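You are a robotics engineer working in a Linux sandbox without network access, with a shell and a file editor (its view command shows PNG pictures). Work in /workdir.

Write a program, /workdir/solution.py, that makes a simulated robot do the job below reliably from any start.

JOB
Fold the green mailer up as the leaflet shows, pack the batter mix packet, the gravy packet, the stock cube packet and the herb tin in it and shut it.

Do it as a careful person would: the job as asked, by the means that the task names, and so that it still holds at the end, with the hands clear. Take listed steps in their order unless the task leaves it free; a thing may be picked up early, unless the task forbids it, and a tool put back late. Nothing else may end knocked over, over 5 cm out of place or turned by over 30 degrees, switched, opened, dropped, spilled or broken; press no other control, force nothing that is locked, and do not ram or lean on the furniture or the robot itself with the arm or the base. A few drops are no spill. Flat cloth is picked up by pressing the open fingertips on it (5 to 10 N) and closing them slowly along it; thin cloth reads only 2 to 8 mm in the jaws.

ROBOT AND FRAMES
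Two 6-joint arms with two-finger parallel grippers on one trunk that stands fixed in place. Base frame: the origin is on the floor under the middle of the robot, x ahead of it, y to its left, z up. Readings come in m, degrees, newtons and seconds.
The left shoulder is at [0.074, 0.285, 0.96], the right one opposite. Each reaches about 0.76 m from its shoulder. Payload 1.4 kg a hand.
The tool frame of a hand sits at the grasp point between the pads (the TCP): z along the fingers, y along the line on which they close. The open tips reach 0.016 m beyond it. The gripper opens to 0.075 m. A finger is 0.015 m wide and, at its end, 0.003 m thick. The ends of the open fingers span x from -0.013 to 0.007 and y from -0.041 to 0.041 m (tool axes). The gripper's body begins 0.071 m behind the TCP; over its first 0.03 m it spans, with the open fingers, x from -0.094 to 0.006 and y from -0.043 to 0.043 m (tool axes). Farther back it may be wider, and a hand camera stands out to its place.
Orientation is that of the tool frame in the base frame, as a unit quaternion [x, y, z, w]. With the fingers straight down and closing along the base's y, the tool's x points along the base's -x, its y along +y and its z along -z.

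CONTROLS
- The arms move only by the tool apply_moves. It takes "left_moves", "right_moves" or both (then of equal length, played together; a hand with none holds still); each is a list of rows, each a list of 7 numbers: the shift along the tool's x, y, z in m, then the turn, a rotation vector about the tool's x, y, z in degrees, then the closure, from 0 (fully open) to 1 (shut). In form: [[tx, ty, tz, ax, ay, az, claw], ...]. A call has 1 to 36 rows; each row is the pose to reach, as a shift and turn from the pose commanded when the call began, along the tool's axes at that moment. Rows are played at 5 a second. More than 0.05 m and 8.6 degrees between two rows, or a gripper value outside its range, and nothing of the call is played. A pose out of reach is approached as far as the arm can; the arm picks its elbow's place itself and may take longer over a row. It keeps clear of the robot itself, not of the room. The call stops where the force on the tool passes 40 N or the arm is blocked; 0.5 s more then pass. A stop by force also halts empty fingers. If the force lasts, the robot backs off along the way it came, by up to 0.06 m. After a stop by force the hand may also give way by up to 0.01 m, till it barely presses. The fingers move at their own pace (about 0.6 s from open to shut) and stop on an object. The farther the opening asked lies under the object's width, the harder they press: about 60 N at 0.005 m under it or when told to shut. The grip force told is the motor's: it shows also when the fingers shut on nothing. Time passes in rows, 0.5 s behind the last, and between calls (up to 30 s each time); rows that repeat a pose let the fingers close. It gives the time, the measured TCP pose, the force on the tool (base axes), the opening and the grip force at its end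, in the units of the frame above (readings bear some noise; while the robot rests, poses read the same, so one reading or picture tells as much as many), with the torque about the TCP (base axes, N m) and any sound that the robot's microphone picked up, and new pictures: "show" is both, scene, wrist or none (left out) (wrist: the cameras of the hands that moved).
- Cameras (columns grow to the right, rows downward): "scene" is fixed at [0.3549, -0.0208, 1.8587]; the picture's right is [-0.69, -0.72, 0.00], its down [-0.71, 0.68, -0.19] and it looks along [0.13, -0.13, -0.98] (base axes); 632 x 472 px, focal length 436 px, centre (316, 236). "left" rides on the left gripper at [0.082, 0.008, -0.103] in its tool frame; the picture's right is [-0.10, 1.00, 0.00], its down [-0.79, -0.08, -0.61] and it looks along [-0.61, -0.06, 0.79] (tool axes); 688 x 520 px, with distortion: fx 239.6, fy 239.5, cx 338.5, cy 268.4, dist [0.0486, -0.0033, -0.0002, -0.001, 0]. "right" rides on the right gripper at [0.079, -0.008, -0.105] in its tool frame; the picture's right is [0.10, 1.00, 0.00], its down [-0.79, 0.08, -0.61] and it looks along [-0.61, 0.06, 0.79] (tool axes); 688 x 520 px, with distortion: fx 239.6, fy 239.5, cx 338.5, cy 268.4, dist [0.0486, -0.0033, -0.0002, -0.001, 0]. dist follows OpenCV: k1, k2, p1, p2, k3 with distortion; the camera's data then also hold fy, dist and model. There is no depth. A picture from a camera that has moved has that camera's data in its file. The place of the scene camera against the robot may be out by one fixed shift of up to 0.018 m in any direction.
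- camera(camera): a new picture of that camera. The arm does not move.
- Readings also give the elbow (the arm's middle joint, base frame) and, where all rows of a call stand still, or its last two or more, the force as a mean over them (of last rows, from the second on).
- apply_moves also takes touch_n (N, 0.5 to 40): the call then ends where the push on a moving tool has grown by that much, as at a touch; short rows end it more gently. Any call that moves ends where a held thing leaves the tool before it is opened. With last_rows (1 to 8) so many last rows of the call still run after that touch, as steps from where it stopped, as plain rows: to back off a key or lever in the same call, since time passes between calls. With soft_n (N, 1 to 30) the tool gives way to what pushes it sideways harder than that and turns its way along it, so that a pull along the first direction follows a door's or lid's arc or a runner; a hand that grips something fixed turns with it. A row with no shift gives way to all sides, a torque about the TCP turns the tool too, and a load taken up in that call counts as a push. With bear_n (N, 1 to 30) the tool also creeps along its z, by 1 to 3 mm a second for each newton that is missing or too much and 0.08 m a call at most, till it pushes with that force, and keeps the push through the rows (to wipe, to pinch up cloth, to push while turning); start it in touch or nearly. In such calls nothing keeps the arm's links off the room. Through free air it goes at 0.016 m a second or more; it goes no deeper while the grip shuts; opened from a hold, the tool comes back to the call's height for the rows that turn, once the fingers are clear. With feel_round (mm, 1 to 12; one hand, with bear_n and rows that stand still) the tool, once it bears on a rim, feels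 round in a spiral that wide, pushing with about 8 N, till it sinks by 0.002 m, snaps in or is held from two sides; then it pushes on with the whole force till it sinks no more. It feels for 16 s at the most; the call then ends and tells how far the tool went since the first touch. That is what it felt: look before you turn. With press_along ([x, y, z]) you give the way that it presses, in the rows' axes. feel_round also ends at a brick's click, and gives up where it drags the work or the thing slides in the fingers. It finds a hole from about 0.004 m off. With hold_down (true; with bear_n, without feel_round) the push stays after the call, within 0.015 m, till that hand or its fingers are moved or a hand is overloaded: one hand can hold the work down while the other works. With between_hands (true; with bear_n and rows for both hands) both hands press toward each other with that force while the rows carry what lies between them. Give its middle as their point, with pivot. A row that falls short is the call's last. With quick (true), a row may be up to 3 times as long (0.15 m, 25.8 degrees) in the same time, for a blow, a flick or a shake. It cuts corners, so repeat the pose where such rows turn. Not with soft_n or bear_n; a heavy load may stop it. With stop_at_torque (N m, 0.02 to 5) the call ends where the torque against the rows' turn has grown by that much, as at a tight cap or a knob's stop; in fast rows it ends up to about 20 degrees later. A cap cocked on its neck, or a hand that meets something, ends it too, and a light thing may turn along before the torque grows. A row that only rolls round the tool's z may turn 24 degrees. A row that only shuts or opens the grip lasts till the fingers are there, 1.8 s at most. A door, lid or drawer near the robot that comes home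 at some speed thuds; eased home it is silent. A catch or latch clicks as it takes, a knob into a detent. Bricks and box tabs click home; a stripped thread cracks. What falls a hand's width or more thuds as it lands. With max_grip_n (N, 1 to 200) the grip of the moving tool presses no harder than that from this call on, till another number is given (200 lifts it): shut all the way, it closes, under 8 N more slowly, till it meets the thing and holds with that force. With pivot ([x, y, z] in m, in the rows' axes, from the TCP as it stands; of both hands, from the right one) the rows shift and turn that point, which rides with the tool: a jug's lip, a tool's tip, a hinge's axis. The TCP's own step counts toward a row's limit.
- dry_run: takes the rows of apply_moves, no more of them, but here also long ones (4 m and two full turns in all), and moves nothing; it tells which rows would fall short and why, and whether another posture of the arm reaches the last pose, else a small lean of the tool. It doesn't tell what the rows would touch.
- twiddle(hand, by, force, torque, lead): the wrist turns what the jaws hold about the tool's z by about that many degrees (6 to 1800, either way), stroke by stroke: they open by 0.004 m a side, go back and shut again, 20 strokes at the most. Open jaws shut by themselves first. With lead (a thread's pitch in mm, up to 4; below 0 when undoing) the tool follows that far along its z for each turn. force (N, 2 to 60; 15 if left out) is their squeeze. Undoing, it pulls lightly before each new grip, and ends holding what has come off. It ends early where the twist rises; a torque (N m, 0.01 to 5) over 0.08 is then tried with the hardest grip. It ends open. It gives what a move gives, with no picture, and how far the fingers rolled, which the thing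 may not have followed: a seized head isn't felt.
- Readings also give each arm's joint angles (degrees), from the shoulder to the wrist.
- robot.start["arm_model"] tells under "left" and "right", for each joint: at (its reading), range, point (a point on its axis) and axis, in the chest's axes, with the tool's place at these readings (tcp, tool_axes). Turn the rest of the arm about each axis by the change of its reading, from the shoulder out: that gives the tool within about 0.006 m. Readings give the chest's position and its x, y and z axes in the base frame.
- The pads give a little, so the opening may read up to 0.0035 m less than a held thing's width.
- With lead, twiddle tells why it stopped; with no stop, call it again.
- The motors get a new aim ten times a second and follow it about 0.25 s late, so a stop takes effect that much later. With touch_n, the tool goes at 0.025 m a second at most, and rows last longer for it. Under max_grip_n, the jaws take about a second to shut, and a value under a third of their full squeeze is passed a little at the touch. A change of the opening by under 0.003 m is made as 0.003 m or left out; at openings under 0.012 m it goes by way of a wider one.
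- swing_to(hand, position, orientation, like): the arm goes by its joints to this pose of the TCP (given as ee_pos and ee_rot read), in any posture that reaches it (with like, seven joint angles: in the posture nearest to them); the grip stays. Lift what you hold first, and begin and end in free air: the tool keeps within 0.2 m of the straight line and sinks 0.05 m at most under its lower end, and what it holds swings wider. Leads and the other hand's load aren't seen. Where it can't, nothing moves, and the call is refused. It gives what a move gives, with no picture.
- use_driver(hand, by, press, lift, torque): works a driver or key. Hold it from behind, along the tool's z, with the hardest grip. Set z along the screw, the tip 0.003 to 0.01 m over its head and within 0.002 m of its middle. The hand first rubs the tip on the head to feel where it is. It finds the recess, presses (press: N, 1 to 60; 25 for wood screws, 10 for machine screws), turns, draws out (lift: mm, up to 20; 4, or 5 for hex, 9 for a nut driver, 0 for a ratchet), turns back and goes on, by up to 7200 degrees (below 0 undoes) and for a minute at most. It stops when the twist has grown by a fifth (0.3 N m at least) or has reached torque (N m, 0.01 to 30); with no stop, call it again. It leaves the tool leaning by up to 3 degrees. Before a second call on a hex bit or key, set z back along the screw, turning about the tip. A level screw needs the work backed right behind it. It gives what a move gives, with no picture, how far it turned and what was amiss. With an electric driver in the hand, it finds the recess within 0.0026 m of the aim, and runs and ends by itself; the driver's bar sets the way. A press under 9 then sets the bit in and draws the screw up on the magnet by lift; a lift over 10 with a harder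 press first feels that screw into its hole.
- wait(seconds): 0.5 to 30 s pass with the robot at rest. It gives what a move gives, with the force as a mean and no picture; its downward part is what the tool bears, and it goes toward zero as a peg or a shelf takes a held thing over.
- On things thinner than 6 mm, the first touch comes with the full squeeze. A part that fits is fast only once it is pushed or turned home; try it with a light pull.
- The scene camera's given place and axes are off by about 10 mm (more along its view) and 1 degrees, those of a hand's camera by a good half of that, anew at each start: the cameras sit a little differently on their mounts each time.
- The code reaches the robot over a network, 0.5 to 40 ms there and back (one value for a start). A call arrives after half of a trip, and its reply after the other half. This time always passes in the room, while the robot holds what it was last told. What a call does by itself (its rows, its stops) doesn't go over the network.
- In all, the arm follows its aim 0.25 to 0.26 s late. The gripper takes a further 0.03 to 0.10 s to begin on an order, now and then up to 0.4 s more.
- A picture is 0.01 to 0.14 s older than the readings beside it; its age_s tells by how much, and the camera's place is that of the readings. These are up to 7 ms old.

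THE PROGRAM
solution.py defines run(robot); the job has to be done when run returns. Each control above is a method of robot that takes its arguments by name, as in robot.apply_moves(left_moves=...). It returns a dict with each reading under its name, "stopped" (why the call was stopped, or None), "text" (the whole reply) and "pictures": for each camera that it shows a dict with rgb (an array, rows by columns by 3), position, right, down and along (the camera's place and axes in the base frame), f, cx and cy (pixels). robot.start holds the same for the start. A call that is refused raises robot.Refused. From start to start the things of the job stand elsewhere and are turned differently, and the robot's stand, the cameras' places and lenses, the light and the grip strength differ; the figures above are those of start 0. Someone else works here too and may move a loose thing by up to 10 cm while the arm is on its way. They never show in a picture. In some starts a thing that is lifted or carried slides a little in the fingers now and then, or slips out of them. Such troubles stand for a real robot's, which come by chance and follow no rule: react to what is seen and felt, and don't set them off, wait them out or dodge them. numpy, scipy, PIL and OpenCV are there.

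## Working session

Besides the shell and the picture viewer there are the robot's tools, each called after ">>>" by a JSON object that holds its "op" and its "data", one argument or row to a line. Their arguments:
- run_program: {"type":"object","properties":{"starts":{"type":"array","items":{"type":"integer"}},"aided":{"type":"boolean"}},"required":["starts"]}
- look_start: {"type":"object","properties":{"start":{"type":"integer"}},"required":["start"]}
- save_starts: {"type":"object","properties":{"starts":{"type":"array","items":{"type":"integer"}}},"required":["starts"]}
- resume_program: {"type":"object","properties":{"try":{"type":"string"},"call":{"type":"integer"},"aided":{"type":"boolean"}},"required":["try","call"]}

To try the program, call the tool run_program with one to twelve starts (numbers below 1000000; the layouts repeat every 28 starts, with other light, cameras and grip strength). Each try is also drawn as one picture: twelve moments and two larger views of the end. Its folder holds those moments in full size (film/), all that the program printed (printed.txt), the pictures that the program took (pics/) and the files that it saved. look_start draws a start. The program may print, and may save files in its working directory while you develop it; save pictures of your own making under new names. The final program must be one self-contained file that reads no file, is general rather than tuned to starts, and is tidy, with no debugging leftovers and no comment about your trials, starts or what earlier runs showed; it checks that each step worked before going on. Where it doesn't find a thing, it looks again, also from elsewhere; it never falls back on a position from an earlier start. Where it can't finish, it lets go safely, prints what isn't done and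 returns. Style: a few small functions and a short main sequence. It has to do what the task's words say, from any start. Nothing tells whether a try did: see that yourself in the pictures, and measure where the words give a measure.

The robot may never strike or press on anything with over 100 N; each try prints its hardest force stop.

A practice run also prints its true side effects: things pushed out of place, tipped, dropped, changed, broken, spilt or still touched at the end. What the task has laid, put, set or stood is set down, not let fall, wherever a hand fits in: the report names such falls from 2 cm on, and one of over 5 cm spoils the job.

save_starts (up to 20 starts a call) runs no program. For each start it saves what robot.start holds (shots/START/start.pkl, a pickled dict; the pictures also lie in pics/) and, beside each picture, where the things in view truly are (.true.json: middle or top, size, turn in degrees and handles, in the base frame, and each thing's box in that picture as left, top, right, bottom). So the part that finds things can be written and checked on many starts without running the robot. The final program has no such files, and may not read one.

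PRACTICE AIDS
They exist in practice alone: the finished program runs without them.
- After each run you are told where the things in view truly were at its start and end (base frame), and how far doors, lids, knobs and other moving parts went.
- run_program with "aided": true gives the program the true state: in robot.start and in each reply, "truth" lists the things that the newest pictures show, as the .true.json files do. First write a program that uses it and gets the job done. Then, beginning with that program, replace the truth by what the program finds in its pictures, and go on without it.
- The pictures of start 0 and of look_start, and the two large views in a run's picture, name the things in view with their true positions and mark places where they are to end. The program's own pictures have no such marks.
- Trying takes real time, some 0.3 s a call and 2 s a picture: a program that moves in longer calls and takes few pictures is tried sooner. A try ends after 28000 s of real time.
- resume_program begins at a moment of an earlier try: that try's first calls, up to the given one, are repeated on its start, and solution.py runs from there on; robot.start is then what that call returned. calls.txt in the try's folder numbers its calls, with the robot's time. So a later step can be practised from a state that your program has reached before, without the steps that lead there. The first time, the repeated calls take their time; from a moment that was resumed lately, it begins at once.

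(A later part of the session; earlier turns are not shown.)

```bash
cd /workdir; cat src/e_fold.py
```

```text
# ---------------------------------------------------------------- finding and placing the mailer

SQUARE_ON = -90.0
BEST_SPOT = vec(385, 180, TABLE)
SURVEY = (
    {'left': ((340, 370, 130), (-90, -90, 15)), 'right': ((350, -60, 130), (90, 90, 15))},
    {'left': ((330, 300, 150), (0, 0, 20)), 'right': ((330, -10, 140), (20, 60, 30))},
    {'left': ((390, 280, 120), (80, -90, 40)), 'right': ((390, 20, 120), (-40, 80, 42))},
)


def repeat(rig, done, action, *arguments, tries=3):
    """Do something, with more effort each time, till new pictures show that it is done. Tells whether they do.

    A hand that the action leaves pressing goes on holding the mailer.
    """
    for effort in range(tries):
        if done():
            return True
        try:
            action(rig, *arguments, effort)
        except Stopped as stop:
            print(f'Stopped in {action.__name__}: {stop}')
            let_go(rig)
        look_it_over(rig)
    return done()


def until(rig, done, action, *arguments):
    """Repeat something that the job can't go on without."""
    if not repeat(rig, done, action, *arguments, tries=5):
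        raise Unfinished(action.__name__.replace('_', ' ') + " didn't work")


def look_it_over(rig):
    """Look at the mailer and, if it doesn't show as expected, again from higher up and with its walls in doubt."""
    for rise in (0, 50, 100, 25):
        try:
            for arm in rig.arms.values():
                if not arm.is_pressing():
                    arm.stand_back(rise)
            expected = rig.tracker.frame()[0]
            rig.look()
            if np.linalg.norm(rig.from_base(expected)) < 70:
                return
        except Stopped:
            let_go(rig)
            rig.unsure += ['back', 'front']
    raise Unfinished("the mailer isn't to be seen")


def let_go(rig):
    for arm in rig.arms.values():
        if arm.is_pressing() or arm.crowding([arm.aim()]) > 200:
            with suppress(Stopped):
                arm.withdraw(min(arm.opening() + 27, FULL_GAP) * (arm.opening() > 1), 20 * UP - 70 * arm.aim().rot[:, 2])


def survey(rig):
    """Find the mailer, and look at it from several sides to learn the arms' errors."""
    rig.tracker.assume('place', [*BEST_SPOT[:2], SQUARE_ON], vec(20, 20, 5))
    views = []
    for poses in 2 * SURVEY:
        with suppress(Stopped):
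            for hand, (place, leaning) in poses.items():
                rig.arms[hand].travel(rig.local(Aim(vec(*place), lean(*leaning), 0)))
            if not views:
                rig.tracker.locate([rig.view(camera) for camera in ('scene', *SIDE)], 260, 180)
            views += rig.look()
        if len(views) == 3 * len(SURVEY):
            rig.spot = free_spot(rig.tracker, views)
            return
    raise Unfinished("the mailer isn't to be seen")


def free_spot(tracker, views):
    """A place for the flat mailer in good reach of both arms and clear of what isn't bare table."""
    grid = np.array([(x, y, TABLE) for x in range(310, 740, 8) for y in range(-110, 420, 8)])
    votes = np.zeros(len(grid))
    for view in views:
        lens = tracker.lens(view)[0]
        seen = view.shows(lens, tracker.balls(view), grid) & (tracker.shape().distance(grid) > 10)
        columns, rows = np.int32(view.pixels(lens, grid[seen])).T
        warmth = np.log(view.rgb[rows, columns] + 10.0) @ vec(1, 0, -1)
        if seen.any():
            votes[seen] += np.where(warmth < np.percentile(warmth, 65) - 0.22, 1, -1)
    taken = grid[votes > 0]
    spots = [BEST_SPOT + vec(x, y, 0) for x in range(-18, 1, 6) for y in range(0, 81, 8)]
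    return min(spots, key=lambda spot: np.sum(Shape({}, spot, SQUARE_ON).distance(taken) < 28)
               + np.linalg.norm(spot - BEST_SPOT) / 6)


def lies_at(rig, spot):
    origin, yaw = rig.tracker.frame()
    return np.linalg.norm(origin - spot) < 16 and cos(yaw - SQUARE_ON) > cos(5)


def toward(rig, spot, share):
    """The shift and turn that take the mailer a share of the way to a spot."""
    yaw = rig.tracker.frame()[1]
    return share * rig.from_base(spot), rz(share * atan(sin(SQUARE_ON - yaw), cos(SQUARE_ON - yaw)))


def reaching(arm, place):
    """Shut fingers at a place, leaning clear of the trunk near the shoulder, and out for more reach far from it."""
    distance, bearing = arm.from_shoulder(place)
    roll = bearing + arm.side * np.interp(distance, [380, 480], [15, 0])
    return Aim(place, lean(roll, bearing, np.interp(distance, [290, 360, 420, 620], [-28, 0, 0, 42])), 0)


def touch_down(rig, aims):
    """Lower the fingertips onto the table. Gives the heights at which the arms feel it, allowing for their give."""
    rig.move({arm: [shifted(aim, 16 * UP)] for arm, aim in aims.items()}, step=18, track=3, hold=3)
    rig.move({arm: [aim, Aim(force=-6 * UP)] for arm, aim in aims.items()}, step=5, force_step=3, hold=2, keep=True)
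    return {arm: 1.4 * arm.felt_place()[2] + 1 for arm in aims}


NOTCHES = vec(((-171, 69), (171, -69)), ((-171, -69), (171, 69)), ((-100, 261), (171, -69)), ((-171, -69), (100, 261)))


def slide_blank(rig, effort):
    """Catch the flat blank between two fingertips in opposite notches, and slide it to its spot."""
    def at(arm, notch, clear, height, share=0):
        shift, rot = toward(rig, rig.spot, share)
        return reaching(arm, shift + rot @ vec(*notch + clear * np.sign(notch), height))

    def lead(share, **options):
        rot = toward(rig, rig.spot, share)[1]
        rig.move({arm: [shifted(at(arm, notch, 0, table[arm], share), ahead[arm])._replace(
            force=rot @ vec(*-1.5 * np.sign(notch), -2.5))] for arm, notch in notches.items()}, **options)

    notches = min((dict(zip(rig.arms.values(), pair)) for pair in NOTCHES), key=lambda notches: sum(
        arm.crowding([at(arm, notch, 15, 50, share) for share in (0, 0.5, 1)], False) for arm, notch in notches.items()))
    for arm, notch in notches.items():
        arm.travel(at(arm, notch, 14, 80))
    rig.look()
    table = touch_down(rig, {arm: at(arm, notch, 14, 0) for arm, notch in notches.items()})
    ahead = dict.fromkeys(notches, vec(0, 0, 0))
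    lead(0, step=5)
    way = max(np.linalg.norm(at(arm, notch, 0, 0, 1).place[:2] - notch) for arm, notch in notches.items())
    for share in np.minimum(np.arange(20, way + 70, 20) / way, 1):
        lead(share, step=7, hold=0)
        for arm in notches:
            ahead[arm] = np.clip(0.4 * ahead[arm] + 0.5 * (arm.aim().place - arm.felt_place()) * LEVEL, -20, 20)
    rig.move({arm: [at(arm, notch, 4, 12, 1)._replace(force=NO_FORCE), at(arm, notch, 10, 60, 1)]
              for arm, notch in notches.items()}, step=16, force_step=1.5, hold=0)
    rig.tracker.assume('place', [*rig.spot[:2], SQUARE_ON], vec(10, 10, 3))


def carry_mailer(rig, spot, effort):
    def carrying(held):
        return [Aim(shift + rot @ held.place + 2 * UP, rot @ held.rot, 0, NO_FORCE)
                for shift, rot in (toward(rig, spot, share) for share in (0, 0.5, 1))]

    arm = min(rig.arms.values(), key=lambda arm: arm.crowding(carrying(on_front(arm, 40, 90)), False) // 300)
    arm.other.stand_back()
    grip_front(arm, 40, 3)
    arm.move(*carrying(arm.aim()), step=10, turn_step=3, track=2, most=7 + effort, hold=3)
    rig.tracker.assume('place', [*spot[:2], SQUARE_ON], vec(10, 10, 3))
    arm.withdraw(gap=30)


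def bring_to(rig, spot):
    repeat(rig, lambda: lies_at(rig, spot), carry_mailer, spot)


# ---------------------------------------------------------------- holding the mailer

def bear_down(arm, aim, force):
    """Lower the fingertips onto the card and keep pressing."""
    arm.move(Aim(aim.place + 10 * UP), step=15, track=3)
    arm.move(aim, Aim(force=-3 * UP), step=4, track=2, most=1.5)
    arm.move(Aim(force=-force * UP), force_step=4, hold=2, keep=True)


def press_on(arm, aim, force):
    arm.lead_with()
    arm.approach(shifted(aim, 40 * (UP - aim.rot[:, 2])))
    bear_down(arm, aim, force)


def on_front(arm, x, angle):
    inward = 90 + 90 * arm.side
    return Aim(Shape({'front': angle}).point('front', arm.side * x, -106.5), rx(90 - angle) @ lean(inward, inward, 31))


def grip_front(arm, x, force):
    """Take the front wall by its top, hold it upright and press it down."""
    arm.lead_with()
    arm.approach(shifted(on_front(arm, x, arm.rig.angle('front')), 75 * UP)._replace(gap=38))
    arm.move(on_front(arm, x, arm.rig.angle('front')), step=15, track=3)
    arm.grip(0, 50)
    arm.move(on_front(arm, x, 89)._replace(force=-force * UP), force_step=3)


def hold_floor(rig, place, rot, gap=0):
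    if not rig.right.is_pressing():
        press_on(rig.right, Aim(vec(*place, CARD), rot, gap), 19)


def tip_up(arm, pivot, angle):
    """Lift the gripped front wall, so that the mailer tips about a line across it. Gives the aim that sets it down."""
    held, line = arm.aim(), vec(0, pivot, 0)
    arm.move(Aim(force=NO_FORCE), Aim(line + rx(-angle) @ (held.place - line), rx(-angle) @ held.rot),
             step=12, force_step=5, track=4, hold=2)
    return held


# ---------------------------------------------------------------- the front and back walls

def expect_wall(rig, wall):
    """Folding a wall far over bends its ears back."""
    rig.expect(wall, 89)
    for hand in SIDE:
        rig.expect(f'{hand} {wall} ear', -28)


def pinch_up_wing(rig, effort):
    """Stand one finger behind the flat left wing's crease, and prise its edge up with the other."""
    def tipped(angle):
        return turn([0, angle, 0]) @ lean(90, 90, 20)

    arm, press, squeeze = rig.left, 16 + 2.5 * effort, 11 + 1.7 * effort
    arm.lead_with(FULL_GAP / 2)
    arm.approach(Aim(vec(-161, 208, 60), tipped(-2), FULL_GAP))
    touch_down(rig, {arm: Aim(vec(-161, 208, 0))})
    arm.lead_with(-20)
    arm.move(Aim(force=-press * UP), force_step=4)
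    arm.grip(0, squeeze)
    arm.lead_with(-arm.opening() / 2)
    arm.move(Aim(force=vec(0.35 * squeeze, 0, -press)), Aim(rot=tipped(48)), turn_step=2.5)
    rig.expect('left wing', 20)
    arm.grip(FULL_GAP, rows=3)
    start = arm.aim().place
    arm.move(Aim(force=NO_FORCE), Aim(start + vec(-10, 0, 30), tipped(22)), Aim(start + 70 * UP, tipped(0)),
             force_step=5, hold=0)


def hold_floor_for_back(rig):
    hold_floor(rig, (40, -13), lean(130, 130, 32), 46)


def lift_lid(rig, effort):
    """Slip a finger under the lifted wing and swing the lid up once, so that it stays off the table."""
    def at(angle):
        bearing = np.interp(angle, [10, 50], [40, 15])
        return Aim(vec(-105, 66.5 + 145 * cos(angle), 3 + 145 * sin(angle)), lean(90 + bearing, bearing, 64))

    until(rig, lambda: rig.angle('left wing') > 14, pinch_up_wing)
    arm, rot = rig.left, at(0).rot
    hold_floor_for_back(rig)
    arm.lead_with(-np.sign(rot[2, 1]) * FULL_GAP / 2)
    arm.approach(Aim(vec(-165, 170, 70), rot, FULL_GAP))
    arm.move(Aim(vec(-165, 170, 22)))
    arm.move(Aim(vec(-160, 175, 4)), step=5, track=2, most=2)
    arm.move(Aim(vec(-108, 212, 4)), step=8, track=3, most=2)
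    rig.expect('back', 35)
    arm.move(*map(at, range(6, 79 + 6 * effort, 6)), step=16, track=3)
    rig.wait(3)
    arm.move(at(60), at(45), at(28), Aim(at(28).place + vec(-80, -20, 0)), hold=0)


def lift_front_edge(rig, effort):
    """Rock the blank onto its raised lid, prop the front edge up with a finger, and press the floor down again."""
    def at(angle, force):
        edge = vec(-36, -66.5 - 65 * cos(angle), 65 * sin(angle))
        rot = lean(0, 90, np.interp(angle, [25, 70], [30, 10]))
        return Aim(edge + np.interp(angle, [25, 70], [27, 14]) * rot[:, 2], rot, FULL_GAP, vec(0, force, 0))

    until(rig, lambda: rig.angle('back') > 26, lift_lid)
    let_go(rig)
    rig.right.stand_back()
    arm, on_floor = rig.left, Aim(vec(53, -10, CARD), lean(90, 180, 42), 0)
    arm.lead_with(-FULL_GAP / 2)
    arm.approach(Aim(vec(-36, -140, 110), lean(0, 90, 15), FULL_GAP))
    press_on(rig.right, Aim(vec(80, 115, CARD), lean(60, 135, 42), 0), 3)
    rig.right.withdraw()
    arm.move(Aim(vec(-36, -120, 55), at(25, 0).rot), at(25, 0), step=12, track=3)
    rig.right.move(shifted(on_floor, 70 * UP))
    rig.expect('front', 35)
    bear_down(rig.right, on_floor, 19)
    arm.move(*(at(angle, 5) for angle in np.linspace(25, 72 + 4 * effort, 5)), step=8, track=3, hold=3)
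    arm.move(at(45, 0), Aim(at(45, 0).place + vec(0, -20, 60)), step=15, hold=0)
    rig.right.withdraw()


def raise_front(rig, effort):
    """Get a finger under the lifted edge and push the wall far past upright, as it springs back."""
    def at(angle, clear=0.0):
        rot = lean(0, 45, np.interp(angle, [45, 135], [6, 25]))
        if angle > 85:
            return Aim(vec(-30, -66.5 - 54 * cos(angle - 2), 1.5 + 54 * sin(angle - 2)), rot, FULL_GAP, NO_FORCE)
        edge = vec(-30, -67.5 - clear - 65 * cos(angle), 1.5 + 65 * sin(angle))
        return Aim(edge + 12 * rot[:, 2], rot, FULL_GAP, NO_FORCE)

    def pushing(angle):
        way = angle + np.interp(angle, [15, 70], [45, 0])
        return at(angle)._replace(force=np.interp(angle, [30, 60, 100, 150], [8, 4, 3, 6]) * vec(0, sin(way), cos(way)))

    until(rig, lambda: rig.angle('front') > 16, lift_front_edge)
    arm = rig.left
    hold_floor(rig, (22, 33), lean(105, 178, 42))
    arm.lead_with(-FULL_GAP / 2)
    arm.approach(shifted(at(rig.angle('front'), 10), 55 * UP))
    start = min(rig.angle('front'), 85)
    arm.move(at(start, 10), step=12, track=3)
    arm.move(at(start)._replace(force=vec(0, 6, 0)), step=5)
    expect_wall(rig, 'front')
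    arm.move(*map(pushing, np.linspace(start + 5, 151 + 2 * effort, 16)), step=10, track=2, most=5, hold=3)
    rig.wait(3)
    arm.move(*map(at, (130, 100, 85, 70)), Aim(at(70, 5).place + 50 * UP), step=15, force_step=4, hold=0)
    rig.right.withdraw()


def raise_back(rig, effort):
    """Reach under the lid and push it over toward the front wall, then press the back wall itself down."""
    def at(angle, x=-78, lever=120, press=0):
        bearing = np.interp(angle, [20, 60, 120], [25, 10, 0])
        return Aim(vec(x, 66.5 + lever * cos(angle), 3 + lever * sin(angle)),
                   lean(90 + bearing, bearing, np.interp(angle, [90, 130, 145], [58, 48, 28])), 0,
                   press * vec(0, 0.1, -1))

    def swing(start, end, **options):
        arm.move(*(at(angle, lever=np.interp(angle, [20, 65, 134], [120, 145, 105]))
                   for angle in np.linspace(start, end, 9)[1:]), **options)

    bring_to(rig, rig.spot)
    until(rig, lambda: rig.angle('back') > 16, lift_lid)
    arm, start = rig.left, max(rig.angle('back') - 17, 8)
    hold_floor_for_back(rig)
    arm.approach(shifted(at(start, -180), 35 * UP))
    arm.move(at(start, -175), at(start), step=8, track=3)
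    rig.expect('back', 60)
    swing(start, 103, step=18, track=3, hold=12)
    swing(103, 45)
    rig.right.withdraw()
    hold_floor(rig, (160, -25), lean(100, 180, 34))
    swing(45, 134, step=18, track=3)
    expect_wall(rig, 'back')
    arm.move(at(137, -55, 82, 3), at(140, -35, 56, 6), at(151 + 2 * effort, -35, 54, 11),
             step=8, turn_step=6, track=2, most=5, hold=3)
    rig.wait(3)
    arm.move(at(130, -45, 60), at(100, -60, 80), at(75, -78, 100), Aim(at(72, -190).place + 20 * UP, lean(115, 25, 50)),
             force_step=4, hold=0)
    rig.right.withdraw()


# ---------------------------------------------------------------- ears and wings

FLAPS = {   # where a finger pushes each flap, how far, and how the tool leans at first and at last
    'left front ear': ((-149, -90.5), 154, lean(170, 0, 10), lean(170, 0, 10)),
    'right front ear': ((149, -90.5), 154, lean(180, 180, 30), lean(180, 180, 30)),
    'left back ear': ((-149, 88), 154, lean(110, 15, 42), lean(160, 90, 40)),
    'right back ear': ((149, 88), 163, lean(90, 180, 42), lean(48, 115, 39)),
    'left wing': ((-136, 195), 157, lean(110, 15, 38), lean(140, 80, 42)),
    'right wing': ((136, 195), 162, lean(90, 180, 42), lean(55, 115, 42)),
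}
EARS, FOLDED_IN = ('back ear', 'front ear'), 83


def fold_flap(arm, name, effort):
    """Push a flap round its crease, far enough to spring back to a right angle."""
    rig, (spot, farthest, first_lean, last_lean) = arm.rig, FLAPS[name]

    def at(angle, clear=5):
        giving = {'lid': np.interp(angle, [0, 25, 90, 155], [0, 6, 0, -18])} if 'wing' in name else {}
        shape = rig.shape({name: angle, **giving})
        place, crease = shape.point(name, *spot, -clear), shape.hinges[CREASES.index(name)][1]
        return Aim(place + crease * max(24 - place[2], 0) / crease[2],
                   blend(first_lean, last_lean, np.clip((angle - 25) / 115, 0, 1)), 0)

    start = rig.angle(name)
    behind = shifted(at(start), -34 * rig.shape({name: max(start - 8, 0)}).inward(name) * LEVEL)
    arm.approach(shifted(behind, -70 * first_lean[:, 2]))
    arm.move(behind, step=20, track=2, hold=0)
    rig.expect(name, 90)
    arm.move(*map(at, np.linspace(start - 4, farthest + 3 * effort, 12)), step=13, turn_step=8, track=2, hold=2)
    rig.wait(3)
    arm.move(*map(at, range(133, 84, -16)), step=20, turn_step=8, hold=0)
    arm.move(shifted(arm.aim(), 25 * UP - 55 * arm.aim().rot[:, 2]), hold=0)


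def fold_flaps(rig, arm, names, effort):
    let_go(rig)
    grip_front(arm.other, 80 if arm.side > 0 else 72, 9)
    arm.other.hold_fast()
    rig.unsure += {arm.other.hand + ' front ear'} - rig.tracker.locked
    for name in names:
        if rig.angle(name) < FOLDED_IN:
            fold_flap(arm, name, effort)
    arm.other.withdraw(gap=30)


def fold_in(rig, arm, flaps):
    names = [f'{arm.hand} {flap}' for flap in flaps]
    until(rig, lambda: min(map(rig.angle, names)) >= FOLDED_IN, fold_flaps, arm, names)


def fold_on_both_sides(rig, flaps):
    for arm in (rig.right, rig.left):
        bring_to(rig, rig.spot)
        fold_in(rig, arm, flaps)


# ---------------------------------------------------------------- the side walls

WALL_LEAN = 24


def room_by_wing(arm):
    return arm.rig.shape().point(arm.hand + ' wing', arm.side * 140, 167)[1] - 63.5


def flatten_wing(rig, arm, effort):
    """Bend a wing back out of the side wall's way."""
    rot = {'left': lean(160, 75, 40), 'right': lean(48, 115, 40)}[arm.hand]
    hold_for_side(arm)
    arm.approach(Aim(arm.mirrored(150, 0, 165), rot, 0))
    rig.expect(arm.hand + ' wing', 0)
    arm.move(Aim(arm.mirrored(138, 30, 148)), Aim(arm.mirrored(138, 100 + 7 * effort, 148)), step=12, track=3)
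    rig.wait(2)
    arm.move(Aim(arm.mirrored(140, 40, 150)), Aim(arm.mirrored(170, 0, 165)), hold=0)


def set_back(rig, arm, effort):
    """Push the lid by its wing till the back wall is just short of upright: its ears lie down, its wing keeps clear."""
    def at(angle, clear):
        place = rig.shape({'back': angle}).point(arm.hand + ' wing', arm.side * 121, 194, 2 - way * (14.5 + clear))
        return Aim(place, lean(90, 90 + 80 * arm.side, 42), 0)

    start = rig.angle('back')
    way, end = (1, 87 + 2 * effort) if start < 85 else (-1, 92 - 1.5 * effort)
    hold_for_side(arm)
    arm.approach(shifted(at(start, 13), arm.mirrored(70, -10, 25)))
    arm.move(at(start, 13), step=15, track=3)
    rig.expect('back', 86)
    arm.move(at(end, 0), step=8, track=2, hold=3)
    arm.move(at(end, 12), shifted(at(end, 12), arm.mirrored(80, 0, 15)), hold=0)


def hold_for_side(arm):
    if not arm.other.is_pressing():
        grip_front(arm.other, 45, 14)
    arm.other.hold_fast()


SIDE_ROLLING = (   # the angles of the outer wall, top and inner wall; the jaws' tilt and gap; the force
    (30, 10, 8, 42, 0, 2), (45, 12, 9, 33, 0, 2), (60, 14, 9, 27, 15, 2.5), (75, 15, 10, 24, 30, 2.5),
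    (90, 18, 10, 25, 46, 4), (90, 35, 10, 26, 64, 5), (90, 52, 10, 27, 74, 4), (90, 70, 10, 25, 66, 4),
    (90, 86, 10, 20, 60, 4), (90, 100, 10, 15, 57, 4), (90, 100, 25, 12, 54, 3), (90, 96, 42, 8, 51, 3),
    (90, 92, 60, 4, 46, 3))
SIDE_ROLLING_AGAIN = ((70, 45, 45, 38, 75, 2), (90, 52, 20, 32, 72, 2), *SIDE_ROLLING[7:])


def pushing_side(arm, outer, top, inner, tilt, gap=0, force=0):
    """The jaws across a side wall, one finger pushing on its inner wall, the hand leaning clear of the lid."""
    shape, panel = Shape(side_folded(arm.hand, outer, top, inner)), arm.hand + ' inner'
    rot = rx(np.interp(outer, [30, 75], [0, WALL_LEAN])) @ lean(90, 90 + 90 * arm.side, tilt)
    place = shape.point(panel, arm.side * 222, np.interp(outer, [30, 75], [-35, -12]), -2)
    return Aim(place - arm.side * gap / 2 * rot[:, 1], rot, gap, force * shape.inward(panel))


def expect_side(arm, *angles):
    for crease, angle in side_folded(arm.hand, *angles).items():
        arm.rig.tracker.assume(crease, angle, 4)
    arm.rig.unsure.append(arm.hand + ' outer')


def crease_side(rig, arm, effort):
    """Tip the mailer to get a finger under its flat side, and raise that part of the way.

    In a second try the finger goes under the outer wall itself, as one of the creases beyond it may have given first.
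    """
    def at(*row):
        aim = pushing_side(arm, *row)
        return shifted(aim, (arm.mirrored(108, 0, 8) - aim.place) * (0.4, 0, 0.4) * min(effort, 1))

    under = at(4.5, 0, 0, 50)
    outside = under._replace(place=arm.mirrored(262, -35, 10))
    hold_for_side(arm)
    arm.approach(shifted(outside, arm.mirrored(5, 0, 53)))
    arm.move(outside, step=15, track=3)
    held = tip_up(arm.other, 66.5, 19 + 2 * effort)
    arm.move(under, step=10, track=3, most=2)
    expect_side(arm, 38, 1, 1)
    rig.move({arm: [at(10, 4, 3, 50, 0, 2)], arm.other: [Aim(*held[:2]), held]}, step=8, force_step=4)
    arm.move(*(at(*row) for row in SIDE_ROLLING[:4]), step=10, turn_step=8, track=3, hold=4)
    arm.move(at(45, 0, 0, 35), Aim(arm.mirrored(250, -30, 85)), Aim(arm.mirrored(250, -30, 130)),
             step=20, turn_step=8, force_step=4, hold=0)


def roll_side(rig, arm):
    """Push the side up by its inner wall and, if nothing is in its way, bend that over the ears between the jaws."""
    outer, top, inner = map(rig.angle, side_folded(arm.hand, 0, 0, 0))
    if top + inner < 40:
        rows, away = [(np.clip(outer - 14, 4.5, 28), 0, 0, 44), *SIDE_ROLLING], arm.mirrored(40, 0, 5)
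    else:
        rows, away = [(outer - 5, top, inner, 45, FULL_GAP), *SIDE_ROLLING_AGAIN], arm.mirrored(30, 0, 30)
    path, rising = [pushing_side(arm, *row) for row in rows], sum(row[0] < 80 for row in rows)
    arm.approach(shifted(path[0], away + arm.mirrored(15, 0, 50)))
    arm.move(shifted(path[0], away), grip=15, hold=0)
    arm.move(*path[:rising], step=10, turn_step=8, track=2, hold=0)
    if np.linalg.norm(arm.felt_place() - arm.aim().place) > 16:
        arm.move(*path[rising - 2::-1], shifted(path[0], away), hold=0)
        return False
    expect_side(arm, 50, 55, 50)
    arm.move(*path[rising:], step=10, turn_step=8, track=2, hold=0)
    return True


def astride_wall(arm, height, tilt, gap):
    return Aim(arm.mirrored(103, -10, height), rx(WALL_LEAN) @ lean(90, 90 + 90 * arm.side, tilt), gap, NO_FORCE)


def squeeze_side(arm):
    """Squeeze the doubled wall, rocking the jaws to ease its tabs over the floor. Tells whether it stays closed."""
    arm.move(astride_wall(arm, 28, -4, 32), step=4)
    for squeeze in (25, 25, 35, 45) if arm.felt_place()[2] < 48 else ():
        arm.grip(0, squeeze, rows=4)
        arm.move(astride_wall(arm, 30, 11, 0), astride_wall(arm, 30, -8, 0), turn_step=2.5, hold=2)
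        arm.grip(arm.opening() + 7, rows=3)
        arm.move(astride_wall(arm, 36, -1, arm.gap), step=10, track=2)
        arm.grip(0, 8)
        if arm.opening() < 11.5:
            return arm.opening() > 6.5
    return False


def press_side_home(rig, arm, effort):
    """Press on the inner edge of a doubled wall's top, so that its tabs sink into their slots."""
    let_go(rig)
    top = Aim(arm.mirrored(101 - 2 * (-1) ** effort, 0, 70), lean(0, 90 - 90 * arm.side, 8), 38)
    press_on(rig.left, top, 22 + 2 * effort)
    rig.left.withdraw()


def fold_side(rig, arm, effort):
    def is_creased():
        return rig.angle(arm.hand + ' outer') > 25 and rig.shape().point(arm.hand + ' inner', arm.side * 243, 0)[2] > 45

    rig.listening_to = arm.hand
    if rig.angle(arm.hand + ' outer') > 82:
        return press_side_home(rig, arm, effort)
    fold_in(rig, arm, EARS)
    until(rig, lambda: rig.angle(arm.hand + ' wing') < 7, flatten_wing, arm)
    until(rig, is_creased, crease_side, arm)
    until(rig, lambda: rig.angle('back') > 83 and room_by_wing(arm) > 1.5 * effort, set_back, arm)
    hold_for_side(arm)
    if roll_side(rig, arm) and squeeze_side(arm):
        expect_side(arm, 90, 81, 98)
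        if rig.clicks[arm.hand] < 2:
            arm.move(astride_wall(arm, 16, -5, 0), astride_wall(arm, 30, -1, 0), step=2)
        arm.withdraw(gap=38)
    else:
        arm.withdraw(FULL_GAP, arm.mirrored(50, 0, 75))


def side_is_home(rig, hand):
    return rig.angle(hand + ' outer') > 82 and rig.clicks[hand] >= 2


def fold_side_walls(rig):
    for arm in (rig.right, rig.left):
        bring_to(rig, rig.spot)
        until(rig, lambda: side_is_home(rig, arm.hand), fold_side, arm)
        rig.tracker.lock({**side_folded(arm.hand, 90, 81, 98), arm.hand + ' front ear': 90, arm.hand + ' back ear': 90})
        let_go(rig)
        look_it_over(rig)


# ---------------------------------------------------------------- the tuck flap and the lid

OVER_LID = lean(180, 0, 15)
WATCHING_LID = Aim(vec(230, -62, 150), lean(210, 210, 30), 0)


def hold_right_wall(rig):
    """Press on the right wall's narrow top, and feel whether the fingertips stay on it."""
    arm = rig.right
    for x in (101.5, 97.5, 105.5, 93.5):
        press_on(arm, Aim(vec(x, 25, 68), lean(90, 175, 38), 0), 8)
        if arm.felt_place()[2] > 58:
            arm.move(Aim(force=-18 * UP), force_step=4, hold=2, keep=True)
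            if arm.felt_place()[2] > 50:
                return
        arm.withdraw()
    raise Stopped('the fingertips slip off the right wall')


def crease_tuck(rig, effort):
    """Take the tuck flap by its faces and twist it forward."""
    def at(angle, gap=0, press=4):
        lid = np.interp(angle, [40, 80], [0, -6])
        shape = Shape({'back': 90, 'lid': lid, 'tuck': angle - lid})
        return Aim(shape.point('tuck', 10, 274.7), rx(angle) @ OVER_LID, gap, -press * UP)

    arm = rig.left
    hold_right_wall(rig)
    astride = at(8, 52, 0)
    arm.approach(shifted(astride, vec(-140, 0, 45)))
    arm.move(Aim(astride.place + vec(-70, 0, 15)), astride, step=16, track=3)
    arm.grip(0, 40)
    rig.expect('tuck', 46)
    arm.move(*map(at, np.linspace(18, 80 + 3 * effort, 6)), step=12, turn_step=6, track=3, hold=3)
    rig.wait(2)
    arm.move(at(55, 0, 0), turn_step=8, force_step=4)
    arm.withdraw(30, -65 * arm.aim().rot[:, 2])
    rig.right.withdraw()


def swing_lid_shut(rig, effort):
    """Fold the tuck flap under with one finger, carry the lid down with both in the jaws, and press it home."""
    def folding(angle, force=0.0, clear=3):
        shape = Shape({'back': 90, 'lid': np.interp(angle, [50, 85, 140], [resting, lid + 3, lid]), 'tuck': angle})
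        place = shape.point('tuck', 25, np.interp(angle, [50, 90], [292, 298.7]), -clear) + rx(slant) @ vec(0, 32, 0)
        return Aim(place, rx(slant) @ OVER_LID, 64, force * (shape.inward('tuck') - UP / 3))

    def carrying(angle, tilt, gap, force, inward=0):
        shape = Shape({'back': 90.5, 'lid': angle})
        return Aim(shape.point('lid', 25, 224.7, -2) - rx(tilt) @ vec(0, gap / 2, 0), rx(tilt) @ OVER_LID, gap,
                   force * shape.inward('lid') - inward * rx(angle) @ UP)

    until(rig, lambda: rig.angle('tuck') > 35, crease_tuck)
    arm, start, resting = rig.left, rig.angle('tuck'), rig.angle('back') + rig.angle('lid') - 90
    if resting > 66 and resting + start > 165:
        press_on(arm, Aim(rig.shape().point('lid', 0, 245, -2), OVER_LID, 0), 18)
        return arm.withdraw()
    lid = np.clip(resting - 8, 0, 45)
    slant = max(5, lid - 12)
    hold_right_wall(rig)
    arm.approach(shifted(folding(start, 0, 22), 15 * UP))
    arm.move(folding(start, 0, 22), folding(start), step=10, track=3)
    rig.expect('lid', 35)
    rig.expect('tuck', 85)
    arm.move(*(folding(angle, np.interp(angle, [55, 90], [0, 5])) for angle in np.linspace(start + 20, 140, 6)),
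             step=8, track=2)
    arm.move(carrying(lid + 2, slant, 38, 2, 5), step=4, hold=0, grip=40)
    arm.move(*(carrying(angle, max(slant, angle - 28), 38, 3.5, 3) for angle in np.linspace(lid + 10, 62, 7)),
             step=12, hold=0)
    arm.move(carrying(74, 40, 38, 4, 2), carrying(78, 20, 40, 4), carrying(81, 0, 44, 4), carrying(83, -8, 60, 4),
             step=4, hold=0)
    arm.move(carrying(88, -4, 75, 6), carrying(90, 0, 75, 12), step=5, force_step=3, hold=3)
    if arm.felt_place()[2] < 72:
        rig.tracker.assume('lid', 90, 1)
    arm.withdraw(shift=140 * UP)
    rig.right.withdraw()


def shut_lid(rig):
    rig.right.post = WATCHING_LID
    until(rig, lambda: rig.angle('back') + rig.angle('lid') > 170, swing_lid_shut)
```

```bash
cd /workdir; cat src/f_pack.py src/g_main.py
```

```text
# ---------------------------------------------------------------- finding the things to pack

Item = namedtuple('Item', 'name size pinkness warmth slot')
ITEMS = (
    Item('gravy packet', (75, 42, 21), (0.1, 0.38), (0.04, 9), (42, 33)),
    Item('stock cube packet', (70, 34, 19), (0.33, 9), (0.1, 9), (-44, 35)),
    Item('batter mix packet', (85, 48, 22), (-9, -0.12), (0.14, 9), (-37, -22)),
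    Item('herb tin', (58, 40, 20), (-0.02, 9), (-9, -0.33), (50, -24)),
)
CELL = 1.5
Top = namedtuple('Top', 'place rot size', defaults=[np.eye(3), None])


def likeness(view, lens, item, plane, reach):
    """A map of a plane: 1 where the picture has the item's colour, and -1 where it hasn't."""
    cells = np.dstack(np.meshgrid(*(np.arange(-half, half + 0.1, CELL) for half in reach)))
    pixels = np.float32(view.pixels(lens, plane.place + cells @ plane.rot.T[:2]))
    unlettered = cv2.morphologyEx(cv2.remap(view.rgb, pixels, None, cv2.INTER_LINEAR), cv2.MORPH_OPEN,
                                  cv2.getStructuringElement(cv2.MORPH_ELLIPSE, (7, 7)))
    red, green, blue = cv2.split(np.log(unlettered + np.float32(15 + 0.23 * np.percentile(unlettered, 85))))
    margins = [np.minimum(tint - low, high - tint) for tint, (low, high) in
               ((red - 2 * green + blue, item.pinkness), (red - blue, item.warmth))]
    return np.clip(np.minimum(*margins) / 0.04, -1, 1)


def stencil(size, yaw, eye):
    """Plus on an item's top and minus round it, leaving out where the eye sees its sides and their mirror image."""
    top = vec((1, 1), (-1, 1), (-1, -1), (1, -1)) * size[:2] / 2 @ rz(-yaw)[:2, :2]
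    mirrored = top + np.clip((eye[:2] - top) * 2 * size[2] / (eye[2] + 2 * size[2]), -45, 45)
    on_top, outline = np.zeros((2, 141, 141), np.float32)
    for picture, corners in ((on_top, top), (outline, np.r_[top, mirrored])):
        cv2.fillConvexPoly(picture, cv2.convexHull(np.int32((corners / CELL + 70) * 16)), 1, shift=4)
    ring = cv2.dilate(outline, np.ones((11, 11))) - outline
    return (on_top / on_top.sum() - ring / ring.sum()) / 2


def fit_top(view, lens, item, top, reach):
    """Move and turn an item's top, within reach, to where it suits the picture best. Gives its score too."""
    for reach, yaws in ((reach, range(-90, 90, 10)), ((24, 24), range(-14, 15))):
        evidence, fits = likeness(view, lens, item, top, vec(*reach) + 70 * CELL), []
        for yaw in yaws:
            weights = stencil(top.size, yaw, (lens.eye - top.place) @ top.rot)
            _, score, _, cell = cv2.minMaxLoc(cv2.matchTemplate(evidence, weights, cv2.TM_CCORR))
            fits.append((score, yaw, cell))
        score, yaw, cell = max(fits)
        top = Top(top.place + top.rot[:, :2] @ (vec(*cell) * CELL - reach), top.rot @ rz(yaw), top.size)
    return score, top


def find(rig, view, item, near, reach):
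    """The top of an item that lies flat or stands on its long edge, if the picture shows it near a place."""
    length, width, height = item.size
    (flat, lying), (on_edge, standing) = (
        fit_top(view, rig.lens(view), item, Top(vec(*near.place[:2], size[2] + 3), near.rot, size), reach)
        for size in (item.size, (length, height, width)))
    return standing if on_edge > max(flat + 0.17, 0.68) and flat < 0.7 else lying if flat > 0.55 else None


LOOKOUTS = (((400, -130, 170), (60, 20, 15)), ((420, -280, 190), (0, 0, 0)), ((520, -200, 190), (20, 10, 35)),
            ((330, 0, 190), (50, 50, 15)), ((330, -420, 190), (-30, -30, 0)))


def search(rig, item, first=0):
    """Look for an item all over the table, from one place after another."""
    for place, leaning in LOOKOUTS[first:] + LOOKOUTS[:first]:
        rig.right.travel(rig.local(Aim(vec(*place), lean(*leaning), FULL_GAP)))
        for camera in ('right', 'scene'):
            top = find(rig, rig.view(camera), item, rig.local(Top(vec(500, -60, 0))), (300, 480))
            if top:
                return top
    raise Unfinished(f"the {item.name} isn't to be seen")


# ---------------------------------------------------------------- packing

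EASY_REACH, SLOT_REACH = 535, 592


def astride_item(arm, place, rolls, crosswise, gap):
    """The jaws at a place, as near upright as the arm's reach and the room allow; None if it is out of reach."""
    def cost(option):
        tilt, cross, aim = option
        by_mailer = (arm.crowding([aim]) - arm.crowding([aim], False)) * (gap > 0)
        return abs(tilt - 12) + 3 * abs(cross) + (by_mailer + arm.crowding([shifted(aim, 60 * UP)], False)) / 10

    def in_reach(option):
        return all(joint_room(arm.plain_joints(shifted(option[2], height * UP))) > 4 for height in (0, 60))

    options = [(tilt, cross, Aim(place, turn(heading(roll) * cross) @ lean(roll, roll, tilt), gap))
               for roll in rolls for cross in crosswise for tilt in range(-12, 37, 4)]
    return min(filter(in_reach, options), key=cost, default=[None])[-1]


def hooking(arm, top):
    """The shut fingers laid over an item's far edge."""
    yaw, (_, bearing) = atan(top.rot[1, 0], top.rot[0, 0]), arm.from_shoulder(top.place)
    quarters = round((bearing - yaw) / 90)
    away = np.clip(yaw + 90 * quarters, bearing - 15, bearing + 15)
    return Aim(top.place + heading(away) * (top.size[quarters % 2] / 2 + 11) - 5 * UP, lean(away + 85, away, 55), 0)


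def taking(arm, top):
    """The open jaws astride an item or, if it is too far off for that, the shut ones behind it."""
    yaw = atan(top.rot[1, 0], top.rot[0, 0])
    place = vec(*top.place[:2], max(top.size[2] - 26, 4))
    return astride_item(arm, place, (yaw, yaw + 180), (-14, -8, -4, 0, 4, 8), max(top.size[1], 34) + 17) or hooking(arm, top)


def close_in(rig, item, top):
    """Go over an item till the hand's camera shows it right below. Gives its top and the aim that takes it."""
    for _ in range(4):
        aim = taking(rig.right, top)
        rig.right.travel(shifted(aim, 25 * UP - (60 if is_inside(top) else 40) * aim.rot[:, 2]))
        last, top = top, find(rig, rig.view('right'), item, top, (150, 150))
        if not top:
            break
        if np.linalg.norm(top.place - last.place) < 10 and abs(turn_between(last.rot, top.rot)[2]) < 8:
            return top, Aim(aim.place + top.place - last.place, top.rot @ last.rot.T @ aim.rot, aim.gap)
    raise Stopped(f"the {item.name} isn't where it was seen")


def lower(arm, aim):
    """Go down along the fingers till they touch, or what they hold does. Gives their height."""
    arm.move(shifted(aim, 10 * UP - 28 * aim.rot[:, 2]), step=15, track=2, hold=3)
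    arm.move(aim, Aim(force=-UP), step=6, track=2, most=1)
    return arm.felt_place()[2]


def draw_nearer(arm, aim):
    way = min(arm.from_shoulder(aim.place)[0] - EASY_REACH, 90) * unit(aim.rot[:, 2] * [-1, -1, 0])
    lower(arm, aim)
    arm.move(Aim(force=-2.5 * UP), Aim(aim.place + way), step=8, track=3, most=2)
    arm.withdraw()


def pick_up(arm, item, top, aim):
    """Take an item by its sides. If the jaws stay too wide, they hold the tray's rim too, and go again above that."""
    height = lower(arm, aim)
    arm.move(Aim(vec(*aim.place[:2], height + 2), force=NO_FORCE), keep=True)
    arm.grip(0, 12)
    if arm.opening() > top.size[1] + 2:
        arm.grip(aim.gap, rows=3)
        arm.move(Aim(vec(*aim.place[:2], min(height + 11, top.size[2] - 2))), track=2, hold=3)
        arm.grip(0)
    if not item.size[2] - 5 < arm.opening() < item.size[1] + 3:
        raise Stopped(f'the jaws missed the {item.name}')
    arm.rig.set_in[item] = False
    arm.move(shifted(arm.aim(), -95 * aim.rot[:, 2] if is_inside(top) else 55 * UP), step=15)


def set_down(arm, aim):
    """Lower what the jaws hold, and let go if it rests on something low. Tells whether it was set down."""
    if lower(arm, aim) > 48 or not arm.is_carrying():
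        return False
    arm.withdraw(arm.opening() + 10, -100 * aim.rot[:, 2])
    return True


def carry_in(rig, item):
    """Carry an item to its slot and set it down, the hand leaning away from the lid."""
    arm, slot = rig.right, vec(*item.slot, CARD + 1)
    if arm.from_shoulder(slot)[0] > SLOT_REACH:
        bring_to(rig, vec(rig.spot[0], 110, TABLE))
    aim = astride_item(arm, slot, [180], [-14 * (slot[1] > 0)], 0) or Aim(slot, lean(180, 150, 30), 0)
    for goal in (Aim(vec(min(arm.aim().place[0], 190), -10, 110), aim.rot, 0), shifted(aim, 10 * UP - 100 * aim.rot[:, 2])):
        arm.travel(goal)
        if not arm.is_carrying():
            return False
    rig.glance('right')
    return set_down(arm, aim)


def packing_spot(rig, aim):
    """The place nearest the right arm at which the mailer leaves that arm room for an aim."""
    middles, radii = map(np.concatenate, zip(*(arm_balls('right', rig.right.plain_joints(shifted(aim, rise * UP)), aim.gap)
                                               for rise in (0, 60))))
    return max((vec(rig.spot[0], y, TABLE) for y in range(65, 250, 20)),
               key=lambda spot: min(45, *Shape(rig.tracker.angles(), spot, SQUARE_ON).distance(middles) - radii))


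def look_inside(rig):
    rig.right.travel(Aim(vec(10, -10, 115), lean(180, 175, 14), FULL_GAP))
    return rig.glance('right')


def is_inside(top):
    return all(abs(top.place[:2]) < (100, 66))


def reach_for(rig, item, effort):
    """Find an item, bring it and the mailer within reach, and go over it."""
    top = item in rig.set_in and find(rig, look_inside(rig), item, Top(UP), (75, 51))
    if top and is_inside(top):
        return close_in(rig, item, top)
    for _ in range(4):
        top = search(rig, item, effort)
        spot = packing_spot(rig, taking(rig.right, top))
        if not lies_at(rig, spot) or not rig.set_in:
            bring_to(rig, spot)
            look_inside(rig)
            top = search(rig, item, effort)
        top, aim = close_in(rig, item, top)
        if aim.gap:
            return top, aim
        draw_nearer(rig.right, aim)
    raise Stopped(f'the {item.name} is out of reach')


def pack_item(rig, item, effort):
    """Take an item to its slot. If it can't be set down there, put it back."""
    arm, (top, aim) = rig.right, reach_for(rig, item, effort)
    source = Aim(rig.to_base(aim.place) - TABLE * UP, rig.axes() @ aim.rot, 0)
    pick_up(arm, item, top, aim)
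    try:
        rig.set_in[item] = carry_in(rig, item)
    finally:
        if arm.is_carrying():
            arm.move(Aim(vec(*arm.aim().place[:2], 115), force=NO_FORCE))
            arm.travel(shifted(rig.local(source), 110 * UP))
            set_down(arm, rig.local(source))
    if not rig.set_in[item]:
        raise Stopped(f"the {item.name} didn't get to its place")


def is_packed(rig, item):
    """Whether an item was set down in the mailer, and lies clear of where the wings and the tuck flap come down."""
    if not rig.set_in.get(item):
        return False
    view = look_inside(rig)
    top = find(rig, view, item, Top(UP), (75, 51))
    if top:
        half = abs(top.rot) @ top.size / 2
        return abs(top.place[0]) + half[0] < 91 and -58 < top.place[1] - half[1] < 50
    inside = likeness(view, rig.lens(view), item, Top(24 * UP), (96, 63))
    return np.sum(inside > 0) * CELL ** 2 > 0.35 * item.size[0] * item.size[1]


def pack(rig):
    """Pack first what is easy to reach, and at the end see that none has been pushed aside."""
    def remoteness(item):
        aim = taking(rig.right, search(rig, item))
        return 0 if aim.gap else rig.right.from_shoulder(aim.place)[0]

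    for item in [*sorted(ITEMS, key=remoteness), *ITEMS]:
        until(rig, lambda: is_packed(rig, item), pack_item, item)
    rig.right.stand_back()
    rig.spot = BEST_SPOT


# ---------------------------------------------------------------- the job

STEPS = (
    ('find the mailer', survey),
    ('lay it within reach', lambda rig: repeat(rig, lambda: lies_at(rig, rig.spot), slide_blank, tries=5)),
    ('fold the front wall', lambda rig: until(rig, lambda: rig.angle('front') > 84, raise_front)),
    ('fold the back wall', lambda rig: until(rig, lambda: rig.angle('back') > 82, raise_back)),
    ('fold the ears in', lambda rig: fold_on_both_sides(rig, EARS)),
    ('fold the side walls', fold_side_walls),
    ('pack the packets and the tin', pack),
    ("fold the lid's wings", lambda rig: fold_on_both_sides(rig, ['wing'])),
    ('fold the tuck flap and shut the lid', shut_lid),
)


def run(robot):
    rig = Rig(robot)
    for number, (_, step) in enumerate(STEPS):
        try:
            step(rig)
        except (Unfinished, Stopped, robot.Refused) as trouble:
            print(f'Gave up ({trouble}). Not done:', '; '.join(name for name, _ in STEPS[number:]))
            let_go(rig)
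            return
    print('The mailer is folded, packed and shut.')
```

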